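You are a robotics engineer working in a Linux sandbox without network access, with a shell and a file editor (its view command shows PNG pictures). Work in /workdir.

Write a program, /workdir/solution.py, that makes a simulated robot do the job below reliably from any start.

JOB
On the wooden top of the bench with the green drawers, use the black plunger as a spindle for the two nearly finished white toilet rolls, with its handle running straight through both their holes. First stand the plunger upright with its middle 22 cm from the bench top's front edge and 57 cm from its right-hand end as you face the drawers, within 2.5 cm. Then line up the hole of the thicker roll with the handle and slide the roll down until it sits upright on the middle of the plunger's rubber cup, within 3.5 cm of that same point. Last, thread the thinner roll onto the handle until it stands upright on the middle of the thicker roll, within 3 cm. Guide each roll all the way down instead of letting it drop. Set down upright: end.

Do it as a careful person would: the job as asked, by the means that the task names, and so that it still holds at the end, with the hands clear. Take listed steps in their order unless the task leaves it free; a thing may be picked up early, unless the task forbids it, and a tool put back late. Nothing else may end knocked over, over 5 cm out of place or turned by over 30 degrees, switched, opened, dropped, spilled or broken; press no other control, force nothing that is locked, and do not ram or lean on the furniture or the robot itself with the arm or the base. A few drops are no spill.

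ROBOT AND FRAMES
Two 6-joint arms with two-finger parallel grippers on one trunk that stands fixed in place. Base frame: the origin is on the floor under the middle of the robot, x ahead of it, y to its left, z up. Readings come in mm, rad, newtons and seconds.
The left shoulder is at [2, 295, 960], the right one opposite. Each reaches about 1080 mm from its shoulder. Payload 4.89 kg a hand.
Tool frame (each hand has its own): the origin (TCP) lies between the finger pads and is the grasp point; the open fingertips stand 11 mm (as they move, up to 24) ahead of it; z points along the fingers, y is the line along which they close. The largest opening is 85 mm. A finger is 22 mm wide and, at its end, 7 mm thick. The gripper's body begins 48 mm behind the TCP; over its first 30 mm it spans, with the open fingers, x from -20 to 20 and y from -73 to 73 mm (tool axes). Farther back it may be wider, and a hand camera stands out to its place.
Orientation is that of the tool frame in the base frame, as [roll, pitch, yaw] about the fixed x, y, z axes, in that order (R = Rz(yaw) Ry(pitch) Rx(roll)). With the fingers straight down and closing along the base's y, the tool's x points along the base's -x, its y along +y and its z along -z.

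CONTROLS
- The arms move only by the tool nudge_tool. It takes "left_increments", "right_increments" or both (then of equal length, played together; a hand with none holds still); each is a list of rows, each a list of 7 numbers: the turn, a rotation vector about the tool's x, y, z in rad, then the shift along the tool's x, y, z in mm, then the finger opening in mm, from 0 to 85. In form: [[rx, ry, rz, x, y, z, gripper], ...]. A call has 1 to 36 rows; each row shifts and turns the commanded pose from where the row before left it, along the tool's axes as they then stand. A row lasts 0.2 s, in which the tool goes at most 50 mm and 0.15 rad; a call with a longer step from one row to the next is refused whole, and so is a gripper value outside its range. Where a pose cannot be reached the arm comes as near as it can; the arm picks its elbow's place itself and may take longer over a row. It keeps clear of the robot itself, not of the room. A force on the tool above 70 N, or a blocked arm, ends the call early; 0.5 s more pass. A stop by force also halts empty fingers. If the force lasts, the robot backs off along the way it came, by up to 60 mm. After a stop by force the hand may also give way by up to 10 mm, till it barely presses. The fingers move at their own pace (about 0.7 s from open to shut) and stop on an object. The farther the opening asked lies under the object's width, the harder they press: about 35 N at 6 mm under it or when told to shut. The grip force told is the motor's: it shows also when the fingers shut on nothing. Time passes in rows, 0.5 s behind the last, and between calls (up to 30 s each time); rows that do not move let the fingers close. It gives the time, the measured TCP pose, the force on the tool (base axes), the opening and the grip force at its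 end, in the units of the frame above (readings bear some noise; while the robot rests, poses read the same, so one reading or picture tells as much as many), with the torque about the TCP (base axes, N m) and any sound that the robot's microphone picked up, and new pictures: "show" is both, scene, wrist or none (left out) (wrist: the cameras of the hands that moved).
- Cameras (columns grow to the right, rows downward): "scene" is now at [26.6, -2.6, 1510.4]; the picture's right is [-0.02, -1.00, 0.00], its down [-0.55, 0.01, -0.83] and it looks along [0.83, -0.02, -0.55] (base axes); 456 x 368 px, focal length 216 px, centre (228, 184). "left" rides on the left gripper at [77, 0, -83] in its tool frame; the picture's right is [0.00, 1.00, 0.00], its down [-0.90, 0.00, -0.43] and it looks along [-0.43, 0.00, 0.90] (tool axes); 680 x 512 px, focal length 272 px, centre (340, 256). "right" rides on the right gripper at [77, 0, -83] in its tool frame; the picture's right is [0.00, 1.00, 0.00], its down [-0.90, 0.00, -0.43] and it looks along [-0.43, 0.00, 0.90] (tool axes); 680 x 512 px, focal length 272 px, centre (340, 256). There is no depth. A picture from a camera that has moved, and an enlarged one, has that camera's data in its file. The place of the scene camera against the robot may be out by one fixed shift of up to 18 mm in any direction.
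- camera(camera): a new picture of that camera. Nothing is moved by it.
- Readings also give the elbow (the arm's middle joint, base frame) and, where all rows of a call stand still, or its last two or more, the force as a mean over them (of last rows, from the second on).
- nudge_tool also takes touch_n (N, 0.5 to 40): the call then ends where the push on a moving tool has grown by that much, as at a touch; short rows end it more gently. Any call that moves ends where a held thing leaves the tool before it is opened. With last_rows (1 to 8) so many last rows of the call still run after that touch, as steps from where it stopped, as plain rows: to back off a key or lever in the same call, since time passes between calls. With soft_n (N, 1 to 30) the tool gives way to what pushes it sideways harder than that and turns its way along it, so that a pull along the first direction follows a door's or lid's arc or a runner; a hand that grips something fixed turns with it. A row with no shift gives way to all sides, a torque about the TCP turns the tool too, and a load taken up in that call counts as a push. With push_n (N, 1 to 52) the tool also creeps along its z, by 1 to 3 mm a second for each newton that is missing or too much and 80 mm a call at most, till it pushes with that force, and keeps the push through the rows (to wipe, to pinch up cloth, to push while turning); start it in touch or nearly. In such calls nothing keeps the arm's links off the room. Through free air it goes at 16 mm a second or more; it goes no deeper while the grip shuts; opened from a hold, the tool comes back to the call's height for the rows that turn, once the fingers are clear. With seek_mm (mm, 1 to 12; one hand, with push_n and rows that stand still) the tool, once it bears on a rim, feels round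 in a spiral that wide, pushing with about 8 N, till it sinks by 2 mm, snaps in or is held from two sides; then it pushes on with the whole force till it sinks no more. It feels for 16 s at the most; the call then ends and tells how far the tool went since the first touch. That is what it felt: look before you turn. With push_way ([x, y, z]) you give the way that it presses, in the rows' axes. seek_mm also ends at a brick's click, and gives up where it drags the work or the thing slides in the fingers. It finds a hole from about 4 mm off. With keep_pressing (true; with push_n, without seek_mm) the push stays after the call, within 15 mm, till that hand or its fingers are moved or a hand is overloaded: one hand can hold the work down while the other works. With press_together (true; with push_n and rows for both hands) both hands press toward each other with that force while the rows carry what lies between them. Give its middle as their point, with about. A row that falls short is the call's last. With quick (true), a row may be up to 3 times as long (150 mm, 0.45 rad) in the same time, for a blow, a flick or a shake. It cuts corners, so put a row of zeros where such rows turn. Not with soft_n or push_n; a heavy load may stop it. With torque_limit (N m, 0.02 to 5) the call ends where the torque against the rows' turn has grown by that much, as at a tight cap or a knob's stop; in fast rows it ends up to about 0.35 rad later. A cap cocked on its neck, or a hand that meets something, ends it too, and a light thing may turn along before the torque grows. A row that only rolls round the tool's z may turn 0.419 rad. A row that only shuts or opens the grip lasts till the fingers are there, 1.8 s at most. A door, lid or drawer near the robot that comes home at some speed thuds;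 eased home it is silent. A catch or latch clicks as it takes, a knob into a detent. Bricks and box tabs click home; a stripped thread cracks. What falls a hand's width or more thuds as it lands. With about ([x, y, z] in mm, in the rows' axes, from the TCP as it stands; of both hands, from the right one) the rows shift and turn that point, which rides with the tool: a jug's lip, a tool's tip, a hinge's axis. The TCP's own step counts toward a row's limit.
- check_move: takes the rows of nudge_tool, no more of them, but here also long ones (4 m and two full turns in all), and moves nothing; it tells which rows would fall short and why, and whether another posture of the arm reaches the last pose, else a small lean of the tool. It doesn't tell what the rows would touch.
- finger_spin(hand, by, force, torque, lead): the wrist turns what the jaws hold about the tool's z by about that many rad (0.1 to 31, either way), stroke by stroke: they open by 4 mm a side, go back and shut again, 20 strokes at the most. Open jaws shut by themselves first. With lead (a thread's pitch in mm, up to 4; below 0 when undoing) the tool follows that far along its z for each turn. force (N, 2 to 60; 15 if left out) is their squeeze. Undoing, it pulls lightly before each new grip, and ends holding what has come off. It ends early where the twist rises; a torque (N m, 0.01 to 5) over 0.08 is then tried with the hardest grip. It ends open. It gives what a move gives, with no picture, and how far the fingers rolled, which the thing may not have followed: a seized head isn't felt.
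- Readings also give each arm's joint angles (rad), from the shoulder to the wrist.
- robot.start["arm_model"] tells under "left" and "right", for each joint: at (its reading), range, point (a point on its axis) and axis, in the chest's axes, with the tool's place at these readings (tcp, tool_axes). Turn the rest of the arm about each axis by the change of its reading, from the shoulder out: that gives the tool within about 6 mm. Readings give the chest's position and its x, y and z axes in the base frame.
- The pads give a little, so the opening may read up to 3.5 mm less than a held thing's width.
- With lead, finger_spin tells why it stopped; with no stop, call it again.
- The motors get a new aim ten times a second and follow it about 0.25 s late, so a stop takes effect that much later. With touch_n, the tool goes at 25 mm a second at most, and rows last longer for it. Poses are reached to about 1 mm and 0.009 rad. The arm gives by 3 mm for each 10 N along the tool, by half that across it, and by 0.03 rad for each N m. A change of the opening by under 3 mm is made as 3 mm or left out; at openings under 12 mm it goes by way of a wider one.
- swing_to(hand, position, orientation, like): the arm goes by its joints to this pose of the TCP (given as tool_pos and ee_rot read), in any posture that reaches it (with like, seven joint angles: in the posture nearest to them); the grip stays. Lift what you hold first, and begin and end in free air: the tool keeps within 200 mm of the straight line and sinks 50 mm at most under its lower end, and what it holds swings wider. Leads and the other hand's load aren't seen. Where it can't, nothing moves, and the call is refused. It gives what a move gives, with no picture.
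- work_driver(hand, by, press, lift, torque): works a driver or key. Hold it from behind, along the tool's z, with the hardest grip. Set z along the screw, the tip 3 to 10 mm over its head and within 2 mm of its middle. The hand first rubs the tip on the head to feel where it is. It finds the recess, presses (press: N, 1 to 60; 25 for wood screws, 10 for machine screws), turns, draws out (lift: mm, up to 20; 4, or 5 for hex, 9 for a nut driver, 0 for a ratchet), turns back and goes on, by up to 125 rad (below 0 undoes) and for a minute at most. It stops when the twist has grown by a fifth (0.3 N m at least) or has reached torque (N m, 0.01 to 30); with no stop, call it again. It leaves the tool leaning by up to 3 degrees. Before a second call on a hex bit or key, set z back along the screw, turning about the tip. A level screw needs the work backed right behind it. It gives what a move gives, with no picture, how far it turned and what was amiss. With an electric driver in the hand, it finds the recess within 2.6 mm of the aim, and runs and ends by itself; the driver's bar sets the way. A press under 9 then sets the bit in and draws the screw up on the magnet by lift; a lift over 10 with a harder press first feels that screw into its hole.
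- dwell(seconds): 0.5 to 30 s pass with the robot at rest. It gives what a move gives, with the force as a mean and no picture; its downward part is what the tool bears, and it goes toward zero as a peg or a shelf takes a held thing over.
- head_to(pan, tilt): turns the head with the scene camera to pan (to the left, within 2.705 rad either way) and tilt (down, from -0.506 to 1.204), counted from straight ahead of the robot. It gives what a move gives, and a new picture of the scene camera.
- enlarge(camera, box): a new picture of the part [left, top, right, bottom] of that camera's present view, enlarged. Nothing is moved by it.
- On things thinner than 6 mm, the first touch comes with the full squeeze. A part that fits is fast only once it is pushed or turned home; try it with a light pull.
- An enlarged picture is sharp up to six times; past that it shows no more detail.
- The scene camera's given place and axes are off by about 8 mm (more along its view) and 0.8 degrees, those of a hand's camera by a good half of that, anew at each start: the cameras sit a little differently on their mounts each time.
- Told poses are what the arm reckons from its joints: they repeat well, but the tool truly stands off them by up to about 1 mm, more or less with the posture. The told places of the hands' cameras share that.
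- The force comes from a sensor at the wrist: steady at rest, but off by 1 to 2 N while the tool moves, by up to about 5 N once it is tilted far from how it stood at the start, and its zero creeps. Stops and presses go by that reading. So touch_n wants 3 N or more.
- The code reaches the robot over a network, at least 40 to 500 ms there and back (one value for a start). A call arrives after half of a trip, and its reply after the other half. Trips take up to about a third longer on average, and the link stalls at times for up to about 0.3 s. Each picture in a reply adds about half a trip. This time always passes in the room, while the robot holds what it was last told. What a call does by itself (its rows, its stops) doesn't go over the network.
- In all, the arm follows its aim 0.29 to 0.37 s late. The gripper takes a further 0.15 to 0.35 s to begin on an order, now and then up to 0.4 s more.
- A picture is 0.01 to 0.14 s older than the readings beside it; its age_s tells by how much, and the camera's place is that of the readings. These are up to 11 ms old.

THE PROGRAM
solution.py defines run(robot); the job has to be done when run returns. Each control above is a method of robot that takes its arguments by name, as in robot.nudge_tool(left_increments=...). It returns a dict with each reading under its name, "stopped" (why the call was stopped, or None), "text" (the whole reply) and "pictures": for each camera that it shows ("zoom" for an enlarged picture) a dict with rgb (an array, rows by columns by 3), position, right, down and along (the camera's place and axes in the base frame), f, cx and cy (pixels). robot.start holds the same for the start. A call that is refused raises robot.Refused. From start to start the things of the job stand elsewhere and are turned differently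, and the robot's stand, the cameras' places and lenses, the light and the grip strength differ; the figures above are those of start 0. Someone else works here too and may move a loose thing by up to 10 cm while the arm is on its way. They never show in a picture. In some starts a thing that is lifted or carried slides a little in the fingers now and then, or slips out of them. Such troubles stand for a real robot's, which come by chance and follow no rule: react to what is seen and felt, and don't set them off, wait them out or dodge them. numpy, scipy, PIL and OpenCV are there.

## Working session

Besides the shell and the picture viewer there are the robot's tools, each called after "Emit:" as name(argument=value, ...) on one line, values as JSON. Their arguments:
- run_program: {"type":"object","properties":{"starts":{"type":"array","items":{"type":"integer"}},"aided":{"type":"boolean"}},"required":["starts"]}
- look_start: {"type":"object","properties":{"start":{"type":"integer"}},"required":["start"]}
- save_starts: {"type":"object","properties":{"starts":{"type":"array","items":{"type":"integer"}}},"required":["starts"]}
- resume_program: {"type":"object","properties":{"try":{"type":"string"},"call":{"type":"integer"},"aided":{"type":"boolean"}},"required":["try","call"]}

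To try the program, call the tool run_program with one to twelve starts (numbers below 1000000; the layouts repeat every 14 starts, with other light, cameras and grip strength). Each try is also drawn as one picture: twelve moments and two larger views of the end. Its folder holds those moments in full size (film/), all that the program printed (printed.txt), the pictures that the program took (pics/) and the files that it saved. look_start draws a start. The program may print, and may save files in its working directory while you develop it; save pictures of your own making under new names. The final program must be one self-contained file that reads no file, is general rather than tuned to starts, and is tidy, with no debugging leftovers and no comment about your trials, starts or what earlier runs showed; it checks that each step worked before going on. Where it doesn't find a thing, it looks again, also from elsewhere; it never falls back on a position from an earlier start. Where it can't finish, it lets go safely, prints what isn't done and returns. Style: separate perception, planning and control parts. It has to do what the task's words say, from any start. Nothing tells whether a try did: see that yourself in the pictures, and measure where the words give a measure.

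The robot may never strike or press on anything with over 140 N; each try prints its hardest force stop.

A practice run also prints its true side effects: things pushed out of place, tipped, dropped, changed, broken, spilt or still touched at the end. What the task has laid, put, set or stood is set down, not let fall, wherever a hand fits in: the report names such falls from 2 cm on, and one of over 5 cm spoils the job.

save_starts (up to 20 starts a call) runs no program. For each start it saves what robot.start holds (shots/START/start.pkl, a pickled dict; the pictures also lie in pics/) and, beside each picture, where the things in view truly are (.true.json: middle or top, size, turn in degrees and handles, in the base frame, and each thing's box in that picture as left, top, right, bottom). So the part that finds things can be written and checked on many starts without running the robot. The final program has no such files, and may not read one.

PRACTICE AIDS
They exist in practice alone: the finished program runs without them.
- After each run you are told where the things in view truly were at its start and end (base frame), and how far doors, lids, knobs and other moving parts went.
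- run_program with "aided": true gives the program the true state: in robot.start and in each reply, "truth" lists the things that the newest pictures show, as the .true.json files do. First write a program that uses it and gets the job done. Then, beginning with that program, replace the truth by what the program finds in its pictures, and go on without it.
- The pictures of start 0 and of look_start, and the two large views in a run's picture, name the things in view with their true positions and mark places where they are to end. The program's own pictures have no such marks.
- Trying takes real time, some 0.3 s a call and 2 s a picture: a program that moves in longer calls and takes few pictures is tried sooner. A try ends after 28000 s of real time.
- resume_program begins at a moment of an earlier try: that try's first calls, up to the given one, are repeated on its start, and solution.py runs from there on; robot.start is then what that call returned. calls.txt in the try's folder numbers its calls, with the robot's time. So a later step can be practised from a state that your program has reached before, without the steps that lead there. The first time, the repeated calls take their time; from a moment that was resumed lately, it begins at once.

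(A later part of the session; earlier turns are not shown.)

```bash
cd /workdir/dev; cat p2_perception.py
```

```text
# ======================================================================================
# Perception: cameras, the bench, the things and the clutter
# ======================================================================================

CAMERA_PLACE = np.array([77.0, 0.0, -82.65])
CAMERA_AXES = np.column_stack([(0, 1, 0), (-0.9026, 0, -0.4305), (-0.4305, 0, 0.9026)])

# Straight edges of one half of the open gripper as its camera sees them (tool frame).
GRIPPER_EDGES = np.array([
    (10.07, 44.70, 8.88, 9.92, 50.10, 8.92),            # finger tip
    (-10.62, 42.55, -26.11, -10.62, 42.54, 3.89),       # far edge of the pad
    (-2.85, 42.54, 10.82, 7.80, 42.54, 10.64),          # front edge of the pad
    (6.97, 63.35, -31.86, 7.05, 68.07, -33.61),         # finger's foot
    (12.24, 73.51, -41.81, 12.09, 73.18, -45.70),       # outer link
    (10.32, 9.35, -48.47, 10.24, 12.89, -48.44),        # palm
    (10.14, 1.44, -50.12, 10.09, 5.28, -49.06),         # palm's notch
    (10.98, 15.20, -50.66, 15.52, 14.57, -55.77),       # palm's side
]).reshape(-1, 2, 3)

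STILL_THERE = 0.35


def sample(image, pixels):
    """The image's values at (column, row) pairs of any shape."""
    flat = pixels.reshape(-1, 2).astype(np.float32)
    padded = np.resize(flat, (max(1, math.ceil(len(flat) / 1024)), 1024, 2))
    values = cv2.remap(image, padded, None, cv2.INTER_LINEAR, borderMode=cv2.BORDER_REPLICATE)
    return values.reshape((-1,) + image.shape[2:])[:len(flat)].reshape(
        pixels.shape[:-1] + image.shape[2:])


def ramp(value, none, full):
    return np.clip((value - none) / (full - none), 0, 1).astype(np.float32)


class View:
    """A picture with its camera's true place. `blockers` are balls that hide part of it."""

    def __init__(self, picture, mount_error=np.zeros(6), blockers=()):
        told = np.column_stack([picture[name] for name in ("right", "down", "along")])
        told = Rotation.from_matrix(told).as_matrix()
        self.position = np.asarray(picture["position"], float) + told @ mount_error[:3]
        self.axes = told @ turn(mount_error[3:])
        self.focal = float(picture["f"])
        self.centre = np.array([picture["cx"], picture["cy"]]) - 0.5
        self.colour = np.log(np.asarray(picture["rgb"], np.float32) + 8)
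        self.size = np.array(self.colour.shape[1::-1])
        smooth = cv2.GaussianBlur(self.colour, (0, 0), 1.0)
        self.brightness = smooth.mean(axis=2)
        self.yellowness = smooth[..., 0] - smooth[..., 2]
        self.greenness = smooth[..., 1] - (smooth[..., 0] + smooth[..., 2]) / 2
        self._sight = np.full(self.colour.shape[:2], 1e5, np.float32)
        self._edges = {}
        self._masks = {}
        self.block(blockers)

    def block(self, blockers):
        """Note for each pixel how far the camera sees before one of these balls comes."""
        columns, rows = np.meshgrid(*(np.arange(1.5, size, 4) for size in self.size))
        plane = (np.dstack([columns, rows]) - self.centre) / self.focal
        rays = unit(np.dstack([plane, np.ones_like(rows)])) @ self.axes.T
        sight = np.full(rows.shape, 1e5, np.float32)
        for *centre, radius in blockers:
            offset = centre - self.position
            if np.linalg.norm(offset) > radius + 12:
                along = rays @ offset
                hit = (along > 0) & (offset @ offset - along ** 2 < radius ** 2)
                sight[hit] = np.minimum(sight, along - radius - 10)[hit]
        sight = cv2.resize(sight, tuple(self.size), interpolation=cv2.INTER_NEAREST)
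        self._sight = np.minimum(self._sight, sight)

    def project(self, points):
        """The points' pixels, and whether the camera can see them."""
        local = (points - self.position) @ self.axes
        pixels = self.centre + self.focal * local[..., :2] / np.maximum(local[..., 2:], 1.0)
        inside = (local[..., 2] > 20) & ((pixels > 2) & (pixels < self.size - 3)).all(axis=-1)
        return pixels, inside & (np.linalg.norm(local, axis=-1) < sample(self._sight, pixels))

    def edge_strength(self, pixels, normals, blur):
        """From 0 to 1: how clearly an edge with that normal (base frame) runs through a pixel."""
        if blur not in self._edges:
            smooth = cv2.GaussianBlur(self.colour, (0, 0), blur)
            dx, dy = (blur / 8 * cv2.Sobel(smooth, cv2.CV_32F, *order) for order in np.eye(2, dtype=int))
            self._edges[blur] = np.dstack([(a * b).mean(axis=2)
                                           for a, b in ((dx, dx), (dx, dy), (dy, dy))])
        xx, xy, yy = np.moveaxis(sample(self._edges[blur], pixels), -1, 0)
        nx, ny = np.moveaxis(unit(normals @ self.axes[:, :2] + 1e-9), -1, 0)
        across = np.maximum(xx * nx * nx + 2 * xy * nx * ny + yy * ny * ny, 0)
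        edge = np.maximum(np.sqrt(across) - np.sqrt(np.maximum(xx + yy - across, 0)), 0)
        return edge / (edge + 0.04)

    def mask(self, kind, bench):
        """How "wood", "white" or "black" each pixel is, judged against the bench's wood."""
        if not self._masks:
            pixels, seen = self.project(bench.point(*np.mgrid[5:300:6, 5:1200:6]))
            channels = (self.brightness, self.yellowness, self.greenness)
            values = [sample(channel, pixels[seen]) for channel in channels]
            if seen.sum() < 40:
                return None
            wooden = np.abs(values[1] - np.percentile(values[1], 75)) < 0.08
            bright, yellow, green = (channel - np.median(value[wooden])
                                     for channel, value in zip(channels, values))
            self._masks = {
                "white": ramp(yellow, -0.07, -0.17) * ramp(bright, -0.9, -0.6),
                "black": ramp(bright, -0.55, -0.9) * ramp(yellow, -0.04, -0.12),
                "wood": ((yellow > -0.085) & (yellow < 0.16) & (np.abs(green) < 0.04)
                         & (bright > -0.95)).astype(np.float32)}
        return self._masks[kind]


def find_mount_error(picture):
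    """How a hand's camera truly sits on its mount, from the outline of the open gripper."""
    grey = cv2.GaussianBlur(np.asarray(picture["rgb"], np.float32).mean(axis=2), (0, 0), 0.7)
    centre = np.array([picture["cx"], picture["cy"]]) - 0.5
    edges = np.vstack([GRIPPER_EDGES, GRIPPER_EDGES[:, ::-1] * (1, -1, 1)])
    shares = np.linspace(0, 1, 7)[:, None]
    points = (edges[:, :1] * (1 - shares) + edges[:, 1:] * shares).reshape(-1, 3)
    ahead = points + np.repeat(edges[:, 1] - edges[:, 0], len(shares), axis=0) / 100

    def project(shift, rotation, where=points):
        local = ((where - CAMERA_PLACE) @ CAMERA_AXES - shift) @ turn(rotation)
        return centre + picture["f"] * local[..., :2] / local[..., 2:]

    error = np.zeros(6)
    along = unit(project(error[:3], error[3:], ahead) - project(error[:3], error[3:]))
    outward = np.c_[along[:, 1], -along[:, 0]]
    shifts = np.mgrid[-11:11.1, -11:11.1, -15:15.1:1.5].reshape(3, -1).T
    pixels = project(shifts[:, None], error[3:])
    contrast = sample(grey, pixels + 5 * outward) - sample(grey, pixels - 5 * outward)
    error[:3] = shifts[np.clip(contrast, -50, 50).mean(axis=1).argmax()]
    spread = np.array([4, 4, 4, 0.006, 0.006, 0.006])
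    for reach in (7, 5, 3, 3):
        pixels = project(error[:3], error[3:])
        steps = np.arange(-reach - 0.5, reach + 0.6, 0.25)
        profile = sample(grey, pixels[:, None] + outward[:, None] * steps[:, None])
        rise = profile[:, 4:] - profile[:, :-4]
        near = np.abs(np.arange(rise.shape[1]) - rise.argmax(axis=1)[:, None]) < 7
        weight = np.maximum(rise - 0.5 * rise.max(axis=1, keepdims=True), 0) * near + 1e-9
        found = pixels + outward * (weight @ steps[2:-2] / weight.sum(axis=1))[:, None]
        clear = (rise.max(axis=1) > 8) & ((pixels > 3) & (pixels < 2 * centre - 3)).all(axis=1)

        def misses(guess):
            return ((project(guess[:3], guess[3:]) - found) * outward).sum(axis=1)[clear]

        error = least_squares(lambda guess: np.r_[misses(guess), 0.3 * guess / spread], error,
                              loss="cauchy", f_scale=reach / 6, x_scale=spread).x
    return error if (np.abs(misses(error)) < 0.6).sum() > len(points) / 2 else None


def find_bench(views, near=None):
    """The bench top from the step in colour along its front edge and its right-hand end."""
    def contrast(corners, yaws, front, gap):
        inward = np.c_[np.cos(yaws), np.sin(yaws), 0 * yaws][:, None]
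        leftward = np.cross(UP, inward)
        along, across = (leftward, inward) if front else (inward, leftward)
        points = corners[:, None] + along * np.linspace(10, 900 if front else 380, 60)[:, None]
        total, count = 0.0, 15.0
        for view in views:
            (inner, seen), (outer, too) = (view.project(points + side * gap * across)
                                           for side in (1, -1))
            step = sample(view.yellowness, inner) - sample(view.yellowness, outer)
            total = total + (np.clip(step, -0.25, 0.25) * (seen & too)).sum(axis=1)
            count = count + (seen & too).sum(axis=1)
        return total / count

    if near is None:
        bench = Bench(np.array([650.0, -500.0, BENCH_HEIGHT]), 0.0)
        stages = ((240, 0.3, 500, 16), (24, 0.03, 24, 8))
    else:
        bench = near
        stages = ((45, 0.05, 45, 7), (6, 0.008, 6, 2.5))
    for depth, swing, width, gap in stages:
        shifts, swings = np.mgrid[-depth:depth:31j, -swing:swing:21j].reshape(2, -1)
        yaws = bench.yaw + swings
        corners = bench.point(shifts, 450) - 450 * np.c_[-np.sin(yaws), np.cos(yaws), 0 * yaws]
        front = contrast(corners, yaws, True, gap)
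        bench = Bench(corners[front.argmax()], yaws[front.argmax()])
        corners = bench.point(0, np.linspace(-width, width, 101))
        end = contrast(corners, np.full(len(corners), bench.yaw), False, gap)
        bench = Bench(corners[end.argmax()], bench.yaw)
    return bench if min(front.max(), end.max()) > 0.035 else None


class Outline:
    """The edges of one shape in one view, for many places (feet and axes) at once."""

    def __init__(self, shape, view, feet, axes, spacing=7.0):
        self.feet, self.axes = feet[:, None], axes[:, None]
        self.eye = view.position
        offsets = self.eye - self.feet
        self.eye_height = (offsets * self.axes).sum(axis=-1)
        beside = offsets - self.eye_height[..., None] * self.axes
        self.eye_radius = np.linalg.norm(beside, axis=-1) + 1e-6
        self.facing = beside / self.eye_radius[..., None]
        self.sideways = np.cross(self.axes, self.facing)
        parts = [self._side(low, high, spacing)
                 for low, high in zip(shape.profile, shape.profile[1:]) if high[1] - low[1] > 5]
        parts.append(self._rim(shape.radius, 0, -1, spacing))
        if shape.bore:
            parts.append(self._rim(shape.radius, shape.height, 1, spacing))
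        self.outer_count = sum(part[0].shape[1] for part in parts)
        if shape.bore:
            parts += [self._rim(shape.bore, height, end, spacing, bore=True)
                      for height, end in ((0, -1), (shape.height, 1))]
        self.points, self.normals, self.valid = (np.concatenate(part, axis=1) for part in zip(*parts))

    def _outward(self, cosine, sine):
        return cosine[..., None] * self.facing + sine[..., None] * self.sideways

    def _side(self, low, high, spacing):
        count = max(1, round((high[1] - low[1]) / spacing))
        shares = np.tile((np.arange(count) + 0.5) / count, 2)
        radius, height = (a + shares * (b - a) for a, b in zip(low, high))
        slope = (low[0] - high[0]) / (high[1] - low[1])
        cosine = (radius - slope * (self.eye_height - height)) / self.eye_radius
        sine = np.repeat((-1, 1), count) * np.sqrt(np.maximum(1 - cosine ** 2, 0))
        outward = self._outward(np.clip(cosine, -1, 1), sine)
        points = self.feet + height[:, None] * self.axes + radius[:, None] * outward
        return points, unit(outward + slope * self.axes), np.abs(cosine) < 1

    def _rim(self, radius, height, end, spacing, bore=False):
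        angles = np.linspace(0, 2 * math.pi, int(2 * math.pi * radius / spacing), endpoint=False)
        outward = self._outward(np.cos(angles), np.sin(angles))
        points = self.feet + height * self.axes + radius * outward
        normals = unit(np.cross(np.cross(self.axes, outward), points - self.eye) + 1e-9)
        normals *= np.sign((normals * (outward + end * self.axes)).sum(axis=-1, keepdims=True))
        end_on = end * (self.eye_height - height) / self.eye_radius
        side_seen = self.eye_radius * np.cos(angles) > radius
        valid = np.broadcast_to(end_on > 0.15, side_seen.shape) if bore else (end_on > 0) != side_seen
        return points, normals, valid


def edge_match(shape, views, feet, axes, step, covered=False, squash=np.eye(3)):
    """From 0 to 1 for each place: how well the shape's outline lies on edges in the views.

    `covered` leaves out the part of the handle that rolls may hide; `squash` flattens the shape.
    """
    total, count = 0.0, 4.0
    for view in views:
        outline = Outline(shape, view, feet, axes)
        offsets = outline.points - outline.feet
        pixels, seen = view.project(outline.feet + offsets @ squash)
        seen &= outline.valid
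        if covered:
            heights = (offsets * outline.axes).sum(axis=-1)
            seen &= (heights < CUP_HEIGHT) | (heights > SEAT_HEIGHT[THIN_ROLL] + THIN_ROLL.height)
        scale = view.focal / np.linalg.norm(feet.mean(axis=0) - view.position)
        blur = 0.8 * 2 ** int(np.clip(round(math.log2(0.6 * step * scale / 0.8)), 0, 3))
        total = total + (view.edge_strength(pixels, outline.normals, blur) * seen).sum(axis=1)
        count = count + seen.sum(axis=1)
    return total / np.maximum(count, np.median(count))


def colour_match(shape, views, bench, feet, axes):
    """For each place: how much more of the shape's colour lies inside its outline than outside."""
    total, count = np.zeros(len(feet)), 10.0
    for view in views:
        mask = view.mask("white" if shape.bore else "black", bench)
        if mask is None:
            continue
        outline = Outline(shape, view, feet, axes, spacing=14.0)
        points, normals, valid = (part[:, :outline.outer_count] for part in
                                  (outline.points, outline.normals, outline.valid))
        heights = ((points - outline.feet) * outline.axes).sum(axis=-1)
        (outer, seen), (inner, too), (deep, _) = (view.project(points + offset * normals)
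                                                  for offset in (6, -5, -15))
        seen &= too & valid & (heights < CUP_HEIGHT)
        inside = (sample(mask, inner) + sample(mask, deep)) / 2
        total += ((inside - 0.8 * sample(mask, outer)) * seen).sum(axis=1)
        count = count + seen.sum(axis=1)
    return total / count


def fit_thing(guess, views, shifts, tilts=(), pivot=None, **looks):
    """Move the guess until its outline lies best on the views' edges.

    `shifts` holds (direction, reach in mm) and `tilts` holds (hinge axis, reach in degrees);
    the hinges run through the point of the axis at the height `pivot`.
    Returns the thing and its edge match.
    """
    shape = guess.shape
    pivot = shape.height / 2 if pivot is None else pivot
    lever = max(pivot, shape.height - pivot)
    twists = np.array([np.r_[direction, 0, 0, 0] for direction, _ in shifts]
                      + [np.r_[0, 0, 0, hinge / lever] for hinge, _ in tilts])
    reaches = np.array([reach for _, reach in shifts]
                       + [math.radians(reach) * lever for _, reach in tilts])

    def places(amounts):
        twist = amounts @ twists
        axes = Rotation.from_rotvec(twist[:, 3:]).apply(guess.axis)
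        return guess.at(pivot) + twist[:, :3] - pivot * axes, axes

    def matches(amounts, step):
        chunks = np.array_split(amounts, math.ceil(len(amounts) / 600))
        edges = [edge_match(shape, views, *places(chunk), step, **looks) for chunk in chunks]
        tilting = np.minimum(np.abs(amounts[:, len(shifts):]), 5).sum(axis=1)
        return np.concatenate(edges) - 0.004 * tilting

    def climb(best, step):
        around = np.array(list(itertools.product((0, -step, step), repeat=len(reaches))))
        for _ in range(5):
            grid = np.clip(best + around, -reaches, reaches)
            index = matches(grid, step).argmax()
            best = grid[index]
            if index == 0:
                break
        return best

    def scan(best, index):
        line = np.tile(best, (int(2 * reaches[index]) + 1, 1))
        line[:, index] = np.linspace(-reaches[index], reaches[index], len(line))
        line = np.vstack([best, line])
        return line[matches(line, 1.0).argmax()]

    coarse = 3.0
    grid = np.array(list(itertools.product(
        *(coarse * np.arange(-(reach // coarse), reach // coarse + 1) for reach in reaches))))
    best = climb(climb(grid[matches(grid, coarse).argmax()], 1.5), 0.7)
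    for index in range(len(reaches)):
        best = scan(best, index)
    best = climb(climb(best, 0.7), 0.3)[None]
    feet, axes = places(best)
    return Thing(shape, feet[0], axes[0]), matches(best, 0.3)[0]


def refit_resting(guess, views, covered=False):
    """Refine a thing that stands or lies on something level."""
    shifts = [(direction, 12) for direction in np.eye(3)[:2]]
    return fit_thing(guess, views, shifts, [(UP, 14)] if guess.lean > 45 else [], covered=covered)


def refit_held(load, tool, gap, views):
    """Refine a load between the fingers: they keep it centred, but it may slide, tip and flatten."""
    shape, between = load.shape, np.array([1, 0, 1])
    guess = Thing(shape, load.foot * between, unit(load.axis * between)).carried_by(tool)
    closing = tool.axes[:, 1]
    forward = np.cross(closing, guess.axis)
    pivot = (tool.position - guess.foot) @ guess.axis
    flattening = max(0.0, 1 - 1.02 * gap / (2 * shape.radius_at(pivot)))
    tipping = 12 if shape.bore else 6
    return fit_thing(guess, views, [(forward, 15), (guess.axis, 30), (closing, 2.5)],
                     [(closing, tipping), (forward, tipping / 8)], pivot,
                     squash=np.eye(3) - flattening * np.outer(closing, closing))


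def colour_of(thing, views, bench):
    return colour_match(thing.shape, views, bench, thing.foot[None], thing.axis[None])[0]


def search_bench(shape, views, bench, others=(), lying=False):
    """Look for the shape all over the near part of the bench. Returns the thing or None."""
    spots = bench.point(*np.mgrid[0:480:7, 0:1300:7]).reshape(-1, 3)
    middles = spots + UP * (shape.radius if lying else 35)
    coloured, count = np.zeros(len(spots)), 0.5
    for view in views:
        mask = view.mask("white" if shape.bore else "black", bench)
        if mask is not None:
            pixels, seen = view.project(middles)
            coloured, count = coloured + sample(mask, pixels) * seen, count + seen
    likely = coloured / count > 0.4
    if not likely.any():
        return None
    directions = [bearing(degrees) for degrees in range(0, 180, 15)] if lying else [UP]
    axes = np.repeat(directions, likely.sum(), axis=0)
    feet = (np.tile(middles[likely], (len(directions), 1)) - axes * shape.height / 2
            if lying else spots[likely])
    chunks = np.array_split(np.arange(len(feet)), math.ceil(len(feet) / 2000))
    scores = np.concatenate([colour_match(shape, views, bench, feet[chunk], axes[chunk])
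                             for chunk in chunks])
    middles = feet + axes * shape.height / 2
    for other in others:
        scores[other.distance(middles) < shape.radius / 2] = 0
    finds = []
    while len(finds) < 4 and scores.max() > 0.2:
        index = scores.argmax()
        scores[np.linalg.norm(middles - middles[index], axis=1) < 30] = 0
        thing, edges = refit_resting(Thing(shape, feet[index], axes[index]), views, covered=True)
        finds.append((edges, colour_of(thing, views, bench), thing))
    LOG("search", shape=shape.name, lying=lying, finds=[(round(f[0], 2), round(f[1], 2)) for f in finds])
    finds = [find for find in finds if find[0] > 0.48 and find[1] > 0.45]
    return max(finds, key=lambda find: find[0] * find[1])[-1] if finds else None


def find_on_handle(shape, views, bench, plunger):
    """The roll on its seat on the handle, or None where the handle is bare there."""
    guess = Thing(shape, plunger.at(SEAT_HEIGHT[shape]), UP)
    white, count = 0.0, 3.0
    for view in views:
        mask = view.mask("white", bench)
        if mask is not None:
            pixels, seen = view.project(guess.at(np.linspace(15, 60, 10)[:, None]))
            white, count = white + sample(mask, pixels)[seen].sum(), count + seen.sum()
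    roll, match = fit_thing(guess, views, [(direction, 12) for direction in np.eye(3)])
    LOG("seat", thing=roll, match=match, white=white / count)
    return roll if white / count > 0.55 and match > STILL_THERE else None


def find_things(views, bench, thorough=False):
    """Those of the three things that the views show, by their shapes."""
    plunger = search_bench(PLUNGER, views, bench)
    things = {} if plunger is None else {PLUNGER: plunger}
    for shape in (THICK_ROLL, THIN_ROLL):
        roll = plunger and find_on_handle(shape, views, bench, plunger)
        roll = roll or search_bench(shape, views, bench, things.values())
        if thorough:
            roll = roll or search_bench(shape, views, bench, things.values(), lying=True)
        if roll:
            things[shape] = roll
    return things


class Clutter:
    """What else is on the bench: all the space through which no view sees bare wood."""
    CELL = 6.0
    CELLS = (90, 230, 60)

    def __init__(self, views, bench, things):
        self.bench = bench
        levels = self.CELL * np.arange(self.CELLS[2])
        floor = bench.point(*(self.CELL * np.indices(self.CELLS[:2])))
        heights = np.full(self.CELLS[:2], levels[-1])
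        for view in views:
            for thing in things:
                view.block(thing.balls())
            wood = view.mask("wood", bench)
            if wood is None:
                continue
            wood = cv2.erode(wood, np.ones((3, 3)))
            for level in levels:
                unsure = heights > level
                points = floor[unsure] + level * UP
                pixels, seen = view.project(points)
                rays = points - view.position
                beyond = bench.local(points + rays * level / np.maximum(-rays[:, 2:], 1e-3))
                on_top = (beyond[:, :2] > -1).all(axis=1) & (beyond[:, 0] < BENCH_DEPTH)
                free = seen & on_top & (sample(wood, pixels) > 0.9)
                heights[unsure] = np.where(free, level, heights[unsure])
        for thing in things:
            for *centre, radius in thing.balls():
                heights[np.linalg.norm((floor - centre)[..., :2], axis=-1) < radius + 12] = 0
        heights[:3], heights[:, :3] = heights[3], heights[:, 3:4]
        heights = ndimage.grey_opening(heights, size=2)
        # The rim of a clear vessel hardly shows, so tall things count as taller and wider.
        tall = ndimage.grey_dilation(np.where(heights > 60, heights + 25, 0), size=5)
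        self.heights = np.maximum(np.where(heights > 12, heights + 6, 0), tall)
        empty = levels >= self.heights[..., None]
        self._room = self.CELL * (ndimage.distance_transform_edt(empty) - 0.5)

    def distance(self, points):
        cells = self.bench.local(points) / self.CELL
        inside = np.clip(cells, 0, np.array(self.CELLS) - 1)
        within = ndimage.map_coordinates(self._room, inside.T, order=1)
        return np.hypot(np.maximum(within, 0), self.CELL * np.linalg.norm(cells - inside, axis=1))
```

```bash
cd /workdir/dev; cat p3_planning.py
```

```text
# ======================================================================================
# Planning: reach, clearance, routes, grips and places
# ======================================================================================

# The furniture round the bench top, in the bench's own axes.
CUPBOARD_FROM_FRONT = 295.0
CUPBOARD_ABOVE_TOP = 485.0
ROOM_PAST_END = 150.0

ROBOT_TRUNK = np.array([(0, 0, z, 115) for z in range(900, 1560, 90)], float)

WIDE_OPEN = 85.0
ROUTE_MARGIN = 18.0
GRIP_MARGIN = 4.0
JOINT_MARGIN = 0.25
APPROACH = (170.0, 120.0, 80.0, 45.0, 0.0)
ROLL_GRIP_HEIGHT = 72.0
LIFT = 55.0
OVER_HANDLE = 32.0


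class Setback(Exception):
    """A step didn't go as planned; the job looks again and goes on from what it sees."""


class ArmModel:
    """The kinematics and the bulk of one arm."""

    def __init__(self, model, chest, tool):
        self.used = [index for index, axis in enumerate(model["axis"]) if any(axis)]
        self.zero, limits, points, axes = (np.array(model[name], float)[self.used]
                                           for name in ("at", "range", "point", "axis"))
        self.low, self.high = limits.T
        self.points = chest.position + points @ chest.axes.T
        self.axes = unit(axes) @ chest.axes.T
        self.tool = tool

    def _frames(self, joints):
        """The joints' points and axes, and the tool's pose."""
        rotation, shift = np.eye(3), np.zeros(3)
        points, axes = np.empty((2, len(joints), 3))
        for index, step in enumerate(turn(self.axes * (joints - self.zero)[:, None])):
            point = self.points[index]
            points[index], axes[index] = rotation @ point + shift, rotation @ self.axes[index]
            shift = shift + rotation @ (point - step @ point)
            rotation = rotation @ step
        return points, axes, Pose(rotation @ self.tool.position + shift, rotation @ self.tool.axes)

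    def solve(self, pose, joints):
        """The joint angles for the pose that lie next to the given ones, or None."""
        lever = 300.0
        for _ in range(25):
            points, axes, tool = self._frames(joints)
            miss = np.r_[pose.position - tool.position,
                         lever * tool.axes @ turn_between(tool.axes, pose.axes)]
            if np.linalg.norm(miss) < 1:
                return joints
            effect = np.c_[np.cross(axes, tool.position - points), lever * axes]
            step = np.linalg.solve(effect @ effect.T + 50 * np.eye(len(joints)), effect @ miss)
            joints = np.clip(joints + step * min(1, 0.4 / np.abs(step).max()), self.low, self.high)
        return None

    def slack(self, joints):
        return min((joints - self.low).min(), (self.high - joints).min())

    @staticmethod
    def awkwardness(joints):
        """How far the wrist is from straight, and how far the elbow is stretched."""
        return abs(joints[4] - math.pi / 2) + 0.3 * abs(joints[5]) + max(0, 0.8 - joints[2])

    def balls(self, joints):
        points, _, tool = self._frames(joints)
        _, shoulder, elbow, forearm_end, wrist, flange = points
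        inward = unit(wrist - forearm_end)
        knuckle = flange - 100 * tool.axes[:, 2]
        links = ((shoulder, elbow + 131 * inward, 60), (elbow + 131 * inward, elbow, 62),
                 (elbow, forearm_end, 45), (forearm_end - 25 * inward, wrist, 46),
                 (wrist + (wrist - knuckle) / 4, knuckle, 46),
                 (knuckle - 25 * tool.axes[:, 2], knuckle, 46))
        return np.vstack([np.linspace(np.r_[start, radius], np.r_[end, radius],
                                      int(np.linalg.norm(end - start) / 45) + 2)
                          for start, end, radius in links])


@dataclass(frozen=True, eq=False)
class Limb:
    """An arm as the planner sees it; `load` is what it holds, in the tool frame."""
    name: str
    model: ArmModel
    joints: np.ndarray
    pose: Pose
    opening: float
    load: Thing = None

    def at(self, pose):
        """The same arm at another pose, or None where that is out of reach."""
        joints = self.model.solve(pose, self.joints)
        return None if joints is None else replace(self, joints=joints, pose=pose)

    def holding(self, load):
        return replace(self, load=load, opening=load.shape.grip_opening + 6)

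    def balls(self):
        return np.vstack([self.model.balls(self.joints), placed(hand_balls(self.opening), self.pose)])


def gap_between(balls, others):
    return (cdist(balls[:, :3], others[:, :3]) - balls[:, 3:] - others[:, 3]).min()


@dataclass(frozen=True, eq=False)
class Room:
    """All that an arm has to keep clear of. Until the clutter is known, the bench counts as full."""
    bench: Bench
    clutter: Clutter = None
    things: tuple = ()
    other_arm: np.ndarray = None

    def without(self, *shapes):
        return replace(self, things=tuple(t for t in self.things if t.shape not in shapes))

    def furniture_gaps(self, balls):
        def from_corner(first, second):
            return np.where((first > 0) & (second > 0), np.hypot(first, second),
                            np.maximum(first, second))

        front, end, height = self.bench.local(balls[:, :3]).T
        gaps = [from_corner(-10 - front, height), BENCH_DEPTH - front, end + ROOM_PAST_END,
                from_corner(CUPBOARD_FROM_FRONT - front, CUPBOARD_ABOVE_TOP - height)]
        if self.clutter is None:
            gaps.append(from_corner(50 - front, height - PLUNGER.height))
        return np.min(gaps, axis=0) - balls[:, 3]

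    def loose_gaps(self, balls):
        gaps = [thing.distance(balls[:, :3]) for thing in self.things]
        if self.clutter is not None:
            gaps.append(self.clutter.distance(balls[:, :3]))
        return np.min(gaps + [np.full(len(balls), np.inf)], axis=0) - balls[:, 3]

    def gaps(self, limb, resting=False):
        """The arm's distances from the furniture and from all else. A resting load may touch down."""
        balls = limb.balls()
        furniture = self.furniture_gaps(balls).min()
        if limb.load is not None:
            load = limb.load.carried_by(limb.pose).balls()
            balls = np.vstack([balls, load])
            if not resting:
                furniture = min(furniture, self.furniture_gaps(load).min())
        robot = ROBOT_TRUNK if self.other_arm is None else np.vstack([ROBOT_TRUNK, self.other_arm])
        return furniture, min(self.loose_gaps(balls).min(), gap_between(balls, robot) - 20)

    def clearance(self, limb):
        return min(self.gaps(limb))

    def merit(self, limb, poses, resting=False):
        """How roomy and easy the worst of these poses is; None where one of them won't do."""
        merits = []
        for pose in poses:
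            limb = limb.at(pose)
            if limb is None or limb.model.slack(limb.joints) < JOINT_MARGIN:
                return None
            furniture, rest = self.gaps(limb, resting)
            if min(furniture, rest) < GRIP_MARGIN:
                return None
            merits.append(min(rest, 2 * furniture, 35) - 9 * limb.model.awkwardness(limb.joints))
        return min(merits)


def sweep(room, limb, goal, margin):
    """The arm after a straight move to the goal, or None where that isn't clear."""
    start, steps = limb.pose, limb.pose.steps_to(goal, 20, 0.1)
    for step in range(1, steps + 1):
        limb = limb.at(start.towards(goal, step / steps))
        if limb is None or limb.model.slack(limb.joints) < 0.05 or room.clearance(limb) < margin:
            return None
    return limb


def plan_route(room, limb, goal):
    """The poses of the shortest clear way to the goal over a few turning points, or None."""
    arrival = limb.at(goal)
    if arrival is None or room.clearance(arrival) < GRIP_MARGIN - 1:
        return None
    margin = min(ROUTE_MARGIN, room.clearance(limb) - 2, room.clearance(arrival) - 2)

    def turning_points(pose, other):
        front, _, height = room.bench.local(pose.position)
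        levels = {height, height + 90, 330, 520, room.bench.local(other.position)[2]}
        return [pose.shifted(room.bench.axes @ (back, 0, level - height))
                for level in levels if level >= height for back in (0, min(-120, -90 - front))]

    def length(poses):
        return sum(np.linalg.norm(b.position - a.position) for a, b in itertools.pairwise(poses))

    ways = [[limb.pose, first, last, goal] for first in turning_points(limb.pose, goal)
            for last in turning_points(goal, limb.pose)]
    swept = {}
    for way in sorted(ways, key=length):
        reached = limb
        for leg in itertools.pairwise(way):
            if leg not in swept:
                swept[leg] = sweep(room, reached, leg[1], margin)
            reached = swept[leg]
            if reached is None:
                break
        else:
            return [b for a, b in itertools.pairwise(way) if length((a, b)) > 1e-6] or [goal]
    return None


def stood_off(grip, distance):
    """A pose on the way in to a grip: behind it and above it."""
    return grip.shifted(distance * unit(0.7 * UP - grip.axes[:, 2]))


def upright_pose(load, foot, heading):
    """The tool's pose, pointing along the heading, at which its load stands upright on `foot`."""
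    across = unit(np.array([0, 1, 0]) - load.axis[1] * load.axis)
    in_tool = np.column_stack([np.cross(across, load.axis), across, load.axis])
    axes = turn(math.radians(heading) * UP) @ in_tool.T
    return Pose(foot - axes @ load.foot, axes)


def possible_grips(thing, height, steep):
    """Pairs of a tool pose and its drawback. Only the grips that aren't steep pass the handle."""
    if thing.lean > 45:
        lifted = max(0.0, 32 - thing.middle[2] + BENCH_HEIGHT) * UP
        for axis, dip in itertools.product((thing.axis, -thing.axis), (38, 30)):
            point = thing.middle + (height - thing.shape.height / 2) * axis + lifted
            yield Pose(point, tool_axes(-UP, dip, axis)), 0
        return
    dips = ((60, 0), (90, 0)) if steep else ((40, 0), (32, 2), (25, 8))
    for (dip, drawback), heading in itertools.product(dips, range(-165, 166, 15)):
        if dip == 90 or abs(heading) <= 90:
            yield Pose(thing.at(height), tool_axes(bearing(heading), dip)), drawback


@dataclass(frozen=True, eq=False)
class Transfer:
    """How one arm takes a thing and stands it on `foot`, coming down from `rise` above it."""
    arm: str
    grip: Pose
    foot: np.ndarray
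    rise: float
    heading: float


def plan_placing(room, limb, foot, rise):
    """The merit and the heading of the best way to bring the arm's load down on `foot`, or None."""
    options = []
    for heading in range(-60, 61, 15):
        down = upright_pose(limb.load, foot, heading)
        lowering = room.merit(limb, [down.shifted(share * rise * UP) for share in (1, 0.5, 0)], True)
        if lowering is not None:
            leaving = room.merit(replace(limb, load=None, opening=WIDE_OPEN),
                                 [stood_off(down, distance) for distance in APPROACH[::2]])
            if leaving is not None:
                options.append((min(lowering, leaving), heading))
    return max(options, default=None)


def plan_transfer(pick_room, place_room, limbs, thing, height, foot, rise, steep=False):
    """The best arm, grip and heading for taking the thing to `foot`, or None."""
    options, placings = [], {}
    for limb, (grip, drawback) in itertools.product(limbs, possible_grips(thing, height, steep)):
        merit = pick_room.merit(limb, [stood_off(grip, distance) for distance in APPROACH[::-1]]
                                + [grip.shifted(LIFT * UP)])
        if merit is None:
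            continue
        load = thing.held_by(grip)
        key = limb.name, tuple(np.round(load.foot))
        if key not in placings:
            placings[key] = plan_placing(place_room, limb.holding(load), foot, rise)
        if placings[key] is not None:
            placing, heading = placings[key]
            drawback += 0.04 * abs(grip.position[1] - limb.model.points[0, 1])
            options.append((merit + placing - drawback, Transfer(limb.name, grip, foot, rise, heading)))
    return max(options, key=lambda option: option[0])[1] if options else None


def plan_watching(room, limb, target, heading):
    """A pose from which the arm's camera sees the target across the other hand's heading."""
    options = []
    for side, distance, dip in itertools.product(range(-90, 91, 10), (170, 240), (30, 45)):
        if 50 <= abs(side - heading) <= 130:
            pose = Pose(target - distance * bearing(side) + (dip - 30) / 60 * distance * UP,
                        tool_axes(bearing(side), dip))
            merit = room.merit(limb, [pose])
            if merit is not None:
                crossing = abs(math.sin(math.radians(side - heading)))
                options.append((merit + 40 * crossing - distance / 30 - dip / 10, pose))
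    return [pose for _, pose in sorted(options, key=lambda option: -option[0])]


def free_spots(room, near):
    """Places on the bench with room all round, off the goal and the edge; the best come first."""
    spots = room.bench.point(*np.mgrid[90:260:20, 120:1000:20]).reshape(-1, 3)
    space = np.minimum(room.loose_gaps(np.c_[spots + 10 * UP, np.zeros(len(spots))]),
                       np.linalg.norm(spots - room.bench.goal, axis=1) - PLUNGER.radius)
    merits = np.minimum(space, 100) - 0.1 * np.linalg.norm((spots - near)[:, :2], axis=1)
    order = np.argsort(-merits)
    return spots[order][space[order] > 55]
```

```bash
cd /workdir/dev; cat p4_control.py; cat p5_job.py
```

```text
# ======================================================================================
# Control: the arms
# ======================================================================================

TOUCH = 4.0


class Rig:
    """The robot's two arms, and its newest readings."""

    def __init__(self, robot):
        self.robot = robot
        self.readings = robot.start
        self.arms = {name: Arm(self, name) for name in ("left", "right")}

    def call(self, control, **arguments):
        try:
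            reply = getattr(self.robot, control)(**arguments)
        except self.robot.Refused as refusal:
            raise Setback(f"{control} was refused: {refusal}") from refusal
        if "left_tool_pos" in reply:
            self.readings = reply
        return reply

    def other(self, arm):
        return next(other for other in self.arms.values() if other is not arm)

    def view(self, camera, picture):
        """The picture as a view in which the arms hide what lies behind them."""
        error = self.arms[camera].mount_error if camera in self.arms else np.zeros(6)
        return View(picture, error, np.vstack([arm.limb.balls() for arm in self.arms.values()]))

    def look_round(self, pan, tilt):
        return self.view("scene", self.call("head_to", pan=pan, tilt=tilt)["pictures"]["scene"])


class Arm:
    """Moves one arm, and knows what its hand holds (`load`, in the tool frame)."""

    def __init__(self, rig, name):
        self.rig, self.name = rig, name
        start = rig.readings
        chest = Pose(np.array(start["chest position"]), np.array(start["chest axes"]).T)
        self.model = ArmModel(start["arm_model"][name], chest, self.pose)
        self.mount_error = np.zeros(6)
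        self.opening = WIDE_OPEN
        self.load = None

    def _reading(self, name):
        return np.array(self.rig.readings[f"{self.name}_{name}"], float)

    @property
    def pose(self):
        return Pose(self._reading("tool_pos"),
                    Rotation.from_euler("xyz", self._reading("ee_rot")).as_matrix())

    @property
    def limb(self):
        return Limb(self.name, self.model, self._reading("joint angles")[self.model.used], self.pose,
                    min(float(self._reading("finger_gap")), WIDE_OPEN), self.load)

    @property
    def held(self):
        return self.load.carried_by(self.pose)

    def picture(self):
        return self.rig.call("camera", camera=self.name)["pictures"][self.name]

    def look(self):
        return self.rig.view(self.name, self.picture())

    def _play(self, poses, **options):
        """Go through the poses, a row to each, and come to rest. Returns why it stopped, or None."""
        rows = [[*turn_between(a.axes, b.axes), *((b.position - a.position) @ a.axes), self.opening]
                for a, b in itertools.pairwise([self.pose, *poses, poses[-1]])]
        for first in range(0, len(rows), 36):
            increments = {f"{self.name}_increments": np.array(rows[first:first + 36]).tolist()}
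            stopped = self.rig.call("nudge_tool", **increments, **options)["stopped"]
            self._check_hold(stopped)
            if stopped:
                return stopped
        return None

    def _check_hold(self, stopped):
        if self.load is not None and ("left the tool" in (stopped or "") or not self._feels_thing()):
            name, self.load = self.load.shape.name, None
            raise Setback(f"the {name} has slipped out of the fingers")

    def _feels_thing(self):
        return self._reading("finger_gap") > self.opening + 1.5 and self._reading("grasp_force") > 1.5

    def move(self, goal, gently=False):
        """A straight move that starts and ends softly."""
        start = self.pose
        pace = 0.55 if gently or self.load is not None else 1.0
        steps = start.steps_to(goal, 30 * pace, 0.09 * pace)
        shares = (1 - np.cos(np.linspace(0, math.pi, steps + 1)[1:])) / 2
        stopped = self._play([start.towards(goal, share) for share in shares])
        if stopped or self.pose.steps_to(goal, 5, 0.04) > 1:
            raise Setback(f"the {self.name} arm didn't arrive: {stopped or 'it fell short'}")

    def lower(self, distance, step):
        """Go straight down till the hand feels a touch. Returns whether it did."""
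        start, steps = self.pose, max(1, math.ceil(distance / step))
        poses = [start.shifted(-distance * share * UP) for share in np.linspace(0, 1, steps + 1)[1:]]
        return self._play(poses, touch_n=TOUCH) is not None

    def _set_fingers(self, opening):
        self.opening = opening
        self.rig.call("nudge_tool", **{f"{self.name}_increments": [[0.0] * 6 + [opening]]})

    def grip(self, thing):
        self._set_fingers(thing.shape.grip_opening)
        if not self._feels_thing():
            raise Setback(f"the fingers have missed the {thing.shape.name}")
        self.load = thing.held_by(self.pose)

    def release(self):
        self.load = None
        self._set_fingers(WIDE_OPEN)


# ======================================================================================
# The job
# ======================================================================================

# Viewpoints as (arm, from the front edge, from the right end, height, heading, dip).
CALIBRATION_VIEWS = ((-80, 530, 30), (-120, 560, 20), (-60, 600, 35))
FRONT_VIEWS = (("right", -25, 400, 450, 0, 90), ("right", -25, 100, 450, 0, 90),
               ("left", -50, 700, 450, 0, 90), ("left", -25, 1000, 450, 0, 90))
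CLOSE_VIEWS = (("right", 160, 400, 370, 0, 90), ("right", 80, 170, 370, 0, 90))
SPARE_VIEWS = (("right", -60, 480, 340, -20, 65), ("right", -70, 100, 300, 30, 55),
               ("left", -70, 680, 340, 20, 60), ("left", -70, 1000, 340, -35, 55))
RESTING_PLACES = (("right", -90, 200, 420, 0, 45), ("left", -90, 950, 420, 0, 45))

GOAL_TOLERANCE = 12.0
MAX_ROUNDS = 14


class Job:
    """Looks at the bench, does the first step that is still open, and looks again."""

    def __init__(self, robot):
        self.rig = Rig(robot)
        self.bench = None
        self.clutter = None
        self.things = {}
        self.calibrated = set()
        self.set_down = set()
        self.open_steps = ["standing the plunger", "threading the thicker roll",
                           "threading the thinner roll"]

    # ---- moving about ----

    def room(self, arm=None):
        other = None if arm is None else self.rig.other(arm).limb.balls()
        return Room(self.bench, self.clutter, tuple(self.things.values()), other)

    def travel(self, arm, goal):
        """Take a clear way to the goal. Returns whether there was one."""
        route = plan_route(self.room(arm), arm.limb, goal)
        for pose in route or ():
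            arm.move(pose)
        return route is not None

    def go_to(self, name, from_front, from_end, height, heading, dip):
        axes = self.bench.axes @ tool_axes(bearing(heading), dip)
        return self.travel(self.rig.arms[name],
                           Pose(self.bench.point(from_front, from_end, height), axes))

    def views_from(self, viewpoints):
        return [self.rig.arms[place[0]].look() for place in viewpoints if self.go_to(*place)]

    def rest(self):
        for place in RESTING_PLACES:
            self.go_to(*place)

    def withdraw(self, arm):
        """Straight up, which is clear of all that stands on the bench wherever it has got to."""
        room = replace(self.room(arm), things=())
        margin = min(GRIP_MARGIN, room.clearance(arm.limb) - 2)
        rise = BENCH_HEIGHT + PLUNGER.height + 100 - arm.pose.position[2]
        for height in np.arange(rise, 10, -25):
            if sweep(room, arm.limb, arm.pose.shifted(height * UP), margin):
                arm.move(arm.pose.shifted(height * UP), gently=True)
                return

    # ---- looking ----

    def locate_bench(self):
        views = [self.rig.view(*item) for item in self.rig.robot.start["pictures"].items()]
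        self.bench = find_bench(views)
        for pan, tilt in ((-0.3, 0.75), (0.2, 0.7), (-0.55, 0.6)):
            if self.bench is None:
                views.append(self.rig.look_round(pan, tilt))
                self.bench = find_bench(views)
        if self.bench is None:
            raise Setback("the bench isn't in sight")

    def calibrate(self, name, from_end):
        arm = self.rig.arms[name]
        for from_front, height, dip in CALIBRATION_VIEWS:
            if self.go_to(name, from_front, from_end, height, 0, dip):
                error = find_mount_error(arm.picture())
                if error is not None:
                    arm.mount_error = error
                    self.calibrated.add(name)
                    return
        print(f"The {name} camera couldn't be calibrated; its told place is used.")

    def survey(self):
        """Find the bench, the three things and the clutter anew."""
        if self.bench is None:
            self.locate_bench()
        for name, from_end in (("left", 850), ("right", 300)):
            if name not in self.calibrated:
                self.calibrate(name, from_end)
        views = self.views_from(FRONT_VIEWS)
        things = find_things(views, self.bench)
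        if len(things) < 3:
            views += self.views_from(SPARE_VIEWS)
            things = find_things(views, self.bench, thorough=True)
        if PLUNGER not in things:
            raise Setback("the plunger isn't to be seen standing on the bench")
        self.things, self.clutter = things, Clutter(views, self.bench, things.values())
        close = self.views_from(CLOSE_VIEWS)
        self.rest()
        bench = find_bench(close if len(close) > 1 else close + views, self.bench)
        if bench is None:
            raise Setback("the bench's edges aren't to be seen")
        self.bench, views = bench, views + close
        self.things = {**things, **find_things(views, bench, thorough=True)}
        self.clutter = Clutter(views, bench, self.things.values())

    def confirm(self, thing, views):
        """Refine a resting thing's place; it must still be about where it was."""
        for view, other in itertools.product(views, self.things.values()):
            if other.shape is not thing.shape:
                view.block(other.balls())
        thing, match = refit_resting(thing, views)
        LOG("confirm", thing=thing, match=match, colour=colour_of(thing, views, self.bench))
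        if match < STILL_THERE:
            raise Setback(f"the {thing.shape.name} is no longer where it was")
        self.things[thing.shape] = thing
        return thing

    def measure_load(self, arm, threading):
        """See from both hands how the load sits in the fingers, and where the handle is."""
        views = [arm.look(), self.rig.other(arm).look()]
        held, match = refit_held(arm.load, arm.pose, arm.limb.opening, views)
        LOG("held", thing=held, match=match)
        if match < STILL_THERE:
            raise Setback(f"it isn't clear how the {held.shape.name} sits in the fingers")
        arm.load = held.relative_to(arm.pose)
        if threading and held.foot[2] > BENCH_HEIGHT + PLUNGER.height - 5:
            for view in views:
                view.block(held.balls())
            self.confirm(self.things[PLUNGER], views)

    # ---- taking and placing ----

    def post_watcher(self, arm, load, plan):
        """Set the other hand where its camera sees the placing from the side."""
        watcher = self.rig.other(arm)
        down = upright_pose(load, plan.foot, plan.heading)
        poses = [arm.pose, down, down.shifted(plan.rise * UP), down.shifted(plan.rise / 2 * UP),
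                 stood_off(down, APPROACH[0])]
        if arm.load is None:
            poses += [plan.grip, stood_off(plan.grip, APPROACH[0])]
        limbs = [replace(arm.limb, opening=WIDE_OPEN).at(pose) for pose in poses]
        swept = np.vstack([limb.balls() for limb in limbs if limb is not None]) + (0, 0, 0, 20)
        target = plan.foot + max(0.7 * plan.rise + 65, 220 if load.shape is PLUNGER else 170) * UP
        for pose in plan_watching(replace(self.room(), other_arm=swept), watcher.limb, target,
                                  plan.heading)[:6]:
            if self.travel(watcher, pose):
                return
        raise Setback("there is no place to watch from")

    def pick(self, arm, thing, grip):
        """Close in on the thing, looking again at each stop, and grip it."""
        if not self.travel(arm, stood_off(grip, APPROACH[0])):
            raise Setback(f"there is no clear way to the {thing.shape.name}")
        planned = thing.middle
        for distance in (*APPROACH[1:], 0.0):
            thing = self.confirm(thing, [arm.look()])
            goal = stood_off(grip.shifted(thing.middle - planned), distance)
            if arm.pose.steps_to(goal, 1.5, 0.02) > 1:
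                arm.move(goal, gently=True)
        arm.grip(thing)
        del self.things[thing.shape]
        self.set_down.discard(thing.shape)

    def carry(self, arm, plan, threading):
        """Take the load to above its place, keeping it low for as long as possible."""
        hover = upright_pose(arm.load, plan.foot + plan.rise * UP, plan.heading)
        if threading and is_on_handle(arm.held, self.things[PLUNGER]):
            arm.move(arm.pose.shifted((hover.position - arm.pose.position)[2] * UP))
            return
        arm.move(arm.pose.shifted(LIFT * UP))
        if threading:
            self.confirm(self.things[PLUNGER], [self.rig.other(arm).look()])
            inward = (plan.foot - arm.held.middle) * (1, 1, 0)
            spare = np.linalg.norm(inward) - 150
            if spare > 20:
                self.travel(arm, arm.pose.shifted(spare * unit(inward)))
        if not self.travel(arm, hover):
            raise Setback(f"there is no clear way with the {arm.load.shape.name}")

    def line_up(self, arm, plan, threading):
        """Bring the load upright and right over its place. Returns the height that is left."""
        for _ in range(4):
            self.measure_load(arm, threading)
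            foot = self.things[PLUNGER].at(plan.foot[2] - BENCH_HEIGHT) if threading else plan.foot
            height = arm.held.foot[2] - foot[2]
            miss = level_distance(arm.held.foot, foot)
            if height < 6 or (miss < (2.0 if threading else 4.0) and arm.held.lean < 2.5):
                break
            if threading and height > plan.rise - OVER_HANDLE:
                height = max(height, plan.rise - 10)
            arm.move(upright_pose(arm.load, foot + height * UP, plan.heading))
        return arm.held.foot[2] - foot[2]

    def guide_down(self, arm, plan, threading):
        """Lower the load in stages, lining it up before each, until its place bears it."""
        touched = False
        for _ in range(14):
            height = self.line_up(arm, plan, threading)
            entering = threading and height > plan.rise - OVER_HANDLE - 15
            if height < (6 if touched else 2):
                return
            if entering and touched:
                arm.move(arm.pose.shifted((plan.rise - height) * UP))
                touched = False
            elif entering:
                touched = arm.lower(height - plan.rise + OVER_HANDLE + 40, step=4)
            elif height > 70:
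                arm.move(arm.pose.shifted(-min(height - 40, 140) * UP), gently=True)
                touched = False
            else:
                # The thinner roll can be pressed into the other one's hole with hardly any force.
                beyond = 1.0 if threading and arm.load.shape is THIN_ROLL else 6.0
                touched = arm.lower(height + beyond, step=2)
        raise Setback(f"the {arm.load.shape.name} won't go down")

    def place(self, arm, plan, threading):
        self.guide_down(arm, plan, threading)
        thing = arm.held
        arm.release()
        self.things[thing.shape] = thing
        self.set_down.add(thing.shape)
        arm.move(stood_off(arm.pose, APPROACH[0]), gently=True)

    def transfer(self, thing, plan, threading=False):
        arm = self.rig.arms[plan.arm]
        self.post_watcher(arm, thing.held_by(plan.grip), plan)
        self.pick(arm, thing, plan.grip)
        self.carry(arm, plan, threading)
        self.place(arm, plan, threading)

    def limbs(self):
        return [arm.limb for arm in self.rig.arms.values()]

    # ---- the steps ----

    def move_aside(self, roll):
        """Stand a roll on a free spot, where it is out of the way and easy to take."""
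        print(f"Moving the {roll.shape.name} to a free spot.")
        room = self.room().without(roll.shape)
        spots = [spot for spot in free_spots(room, roll.middle)
                 if level_distance(spot, roll.middle) > 70]
        for spot, steep in itertools.product(spots[:12:4], (False, True)):
            plan = plan_transfer(room, room, self.limbs(), roll, ROLL_GRIP_HEIGHT, spot, LIFT, steep)
            if plan is not None:
                self.transfer(roll, plan)
                return
        raise Setback(f"no hand fits round the {roll.shape.name}")

    def stand_plunger(self):
        plunger = self.things[PLUNGER]
        rolls = [thing for thing in self.things.values() if thing is not plunger]
        threaded = [roll.shape for roll in rolls if is_on_handle(roll, plunger)]
        on_goal = Thing(PLUNGER, self.bench.goal, UP)
        for roll in rolls:
            if roll.shape not in threaded and gap_between(roll.balls(), on_goal.balls()) < 10:
                self.move_aside(roll)
                return
        print("Standing the plunger on its spot.")
        room = self.room().without(PLUNGER, *threaded)
        height = 270 + 105 * bool(threaded) if threaded else 230
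        plan = plan_transfer(room, room, self.limbs(), plunger, height, self.bench.goal, LIFT)
        if plan is None:
            raise Setback("no hand fits round the plunger")
        for shape in threaded:
            del self.things[shape]
        self.transfer(plunger, plan)

    def thread(self, shape):
        if shape not in self.things:
            raise Setback(f"the {shape.name} isn't to be seen on the bench")
        roll, plunger = self.things[shape], self.things[PLUNGER]
        seat = SEAT_HEIGHT[shape]
        place_room = self.room().without(PLUNGER, THICK_ROLL, shape)
        pick_room = place_room if is_on_handle(roll, plunger) else self.room().without(shape)
        plan = plan_transfer(pick_room, place_room, self.limbs(), roll, ROLL_GRIP_HEIGHT,
                             plunger.at(seat), PLUNGER.height + OVER_HANDLE - seat)
        if plan is None:
            self.move_aside(roll)
            return
        print(f"Threading the {shape.name}.")
        self.transfer(roll, plan, threading=True)

    def is_done(self, shape):
        """Whether the thing was set down by hand and is seen where it belongs."""
        if shape not in self.things or shape not in self.set_down:
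            return False
        if shape is PLUNGER:
            return level_distance(self.things[shape].foot, self.bench.goal) < GOAL_TOLERANCE
        return is_on_handle(self.things[shape], self.things[PLUNGER])

    # ---- setbacks ----

    def put_away(self, arm):
        """Stand what the hand holds on a free spot, or else on what is right under it."""
        try:
            if PLUNGER in self.things and is_on_handle(arm.held, self.things[PLUNGER]):
                rise = BENCH_HEIGHT + PLUNGER.height + OVER_HANDLE - arm.held.foot[2]
                arm.move(arm.pose.shifted(max(rise, 0) * UP))
            if arm.load.shape is not PLUNGER:
                for spot in free_spots(self.room(), arm.held.middle)[:40:4]:
                    placing = plan_placing(self.room(arm), arm.limb, spot, LIFT)
                    if placing and self.travel(arm, upright_pose(arm.load, spot + LIFT * UP, placing[1])):
                        break
        except Setback as setback:
            print(f"Setback: {setback}.")
        if arm.load is not None:
            arm.lower(max(arm.held.foot[2] - BENCH_HEIGHT + 8, 1), step=3)

    def recover(self):
        """Empty both hands safely and lift them clear."""
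        for arm in self.rig.arms.values():
            with self.setbacks_noted():
                if arm.load is not None:
                    self.put_away(arm)
            with self.setbacks_noted():
                arm.release()
        for arm in self.rig.arms.values():
            with self.setbacks_noted():
                if self.bench is not None:
                    self.withdraw(arm)
        self.rig.call("dwell", seconds=1.5)

    @staticmethod
    @contextlib.contextmanager
    def setbacks_noted():
        try:
            yield
        except Setback as setback:
            print(f"Setback: {setback}.")

    def run(self):
        shapes = [PLUNGER, THICK_ROLL, THIN_ROLL]
        for rounds_left in range(MAX_ROUNDS, -1, -1):
            try:
                self.survey()
                shapes = [shape for shape in (PLUNGER, THICK_ROLL, THIN_ROLL) if not self.is_done(shape)]
                if not shapes or not rounds_left:
                    break
                if shapes[0] is PLUNGER:
                    self.stand_plunger()
                else:
                    self.thread(shapes[0])
            except Setback as setback:
                print(f"Setback: {setback}.")
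                self.recover()
        if shapes:
            print("Not in place:", ", ".join(shape.name for shape in shapes))
        else:
            miss = level_distance(self.things[PLUNGER].foot, self.bench.goal)
            print(f"Done: the plunger stands {miss:.0f} mm from its spot, with both rolls on it.")


def run(robot):
    Job(robot).run()
```

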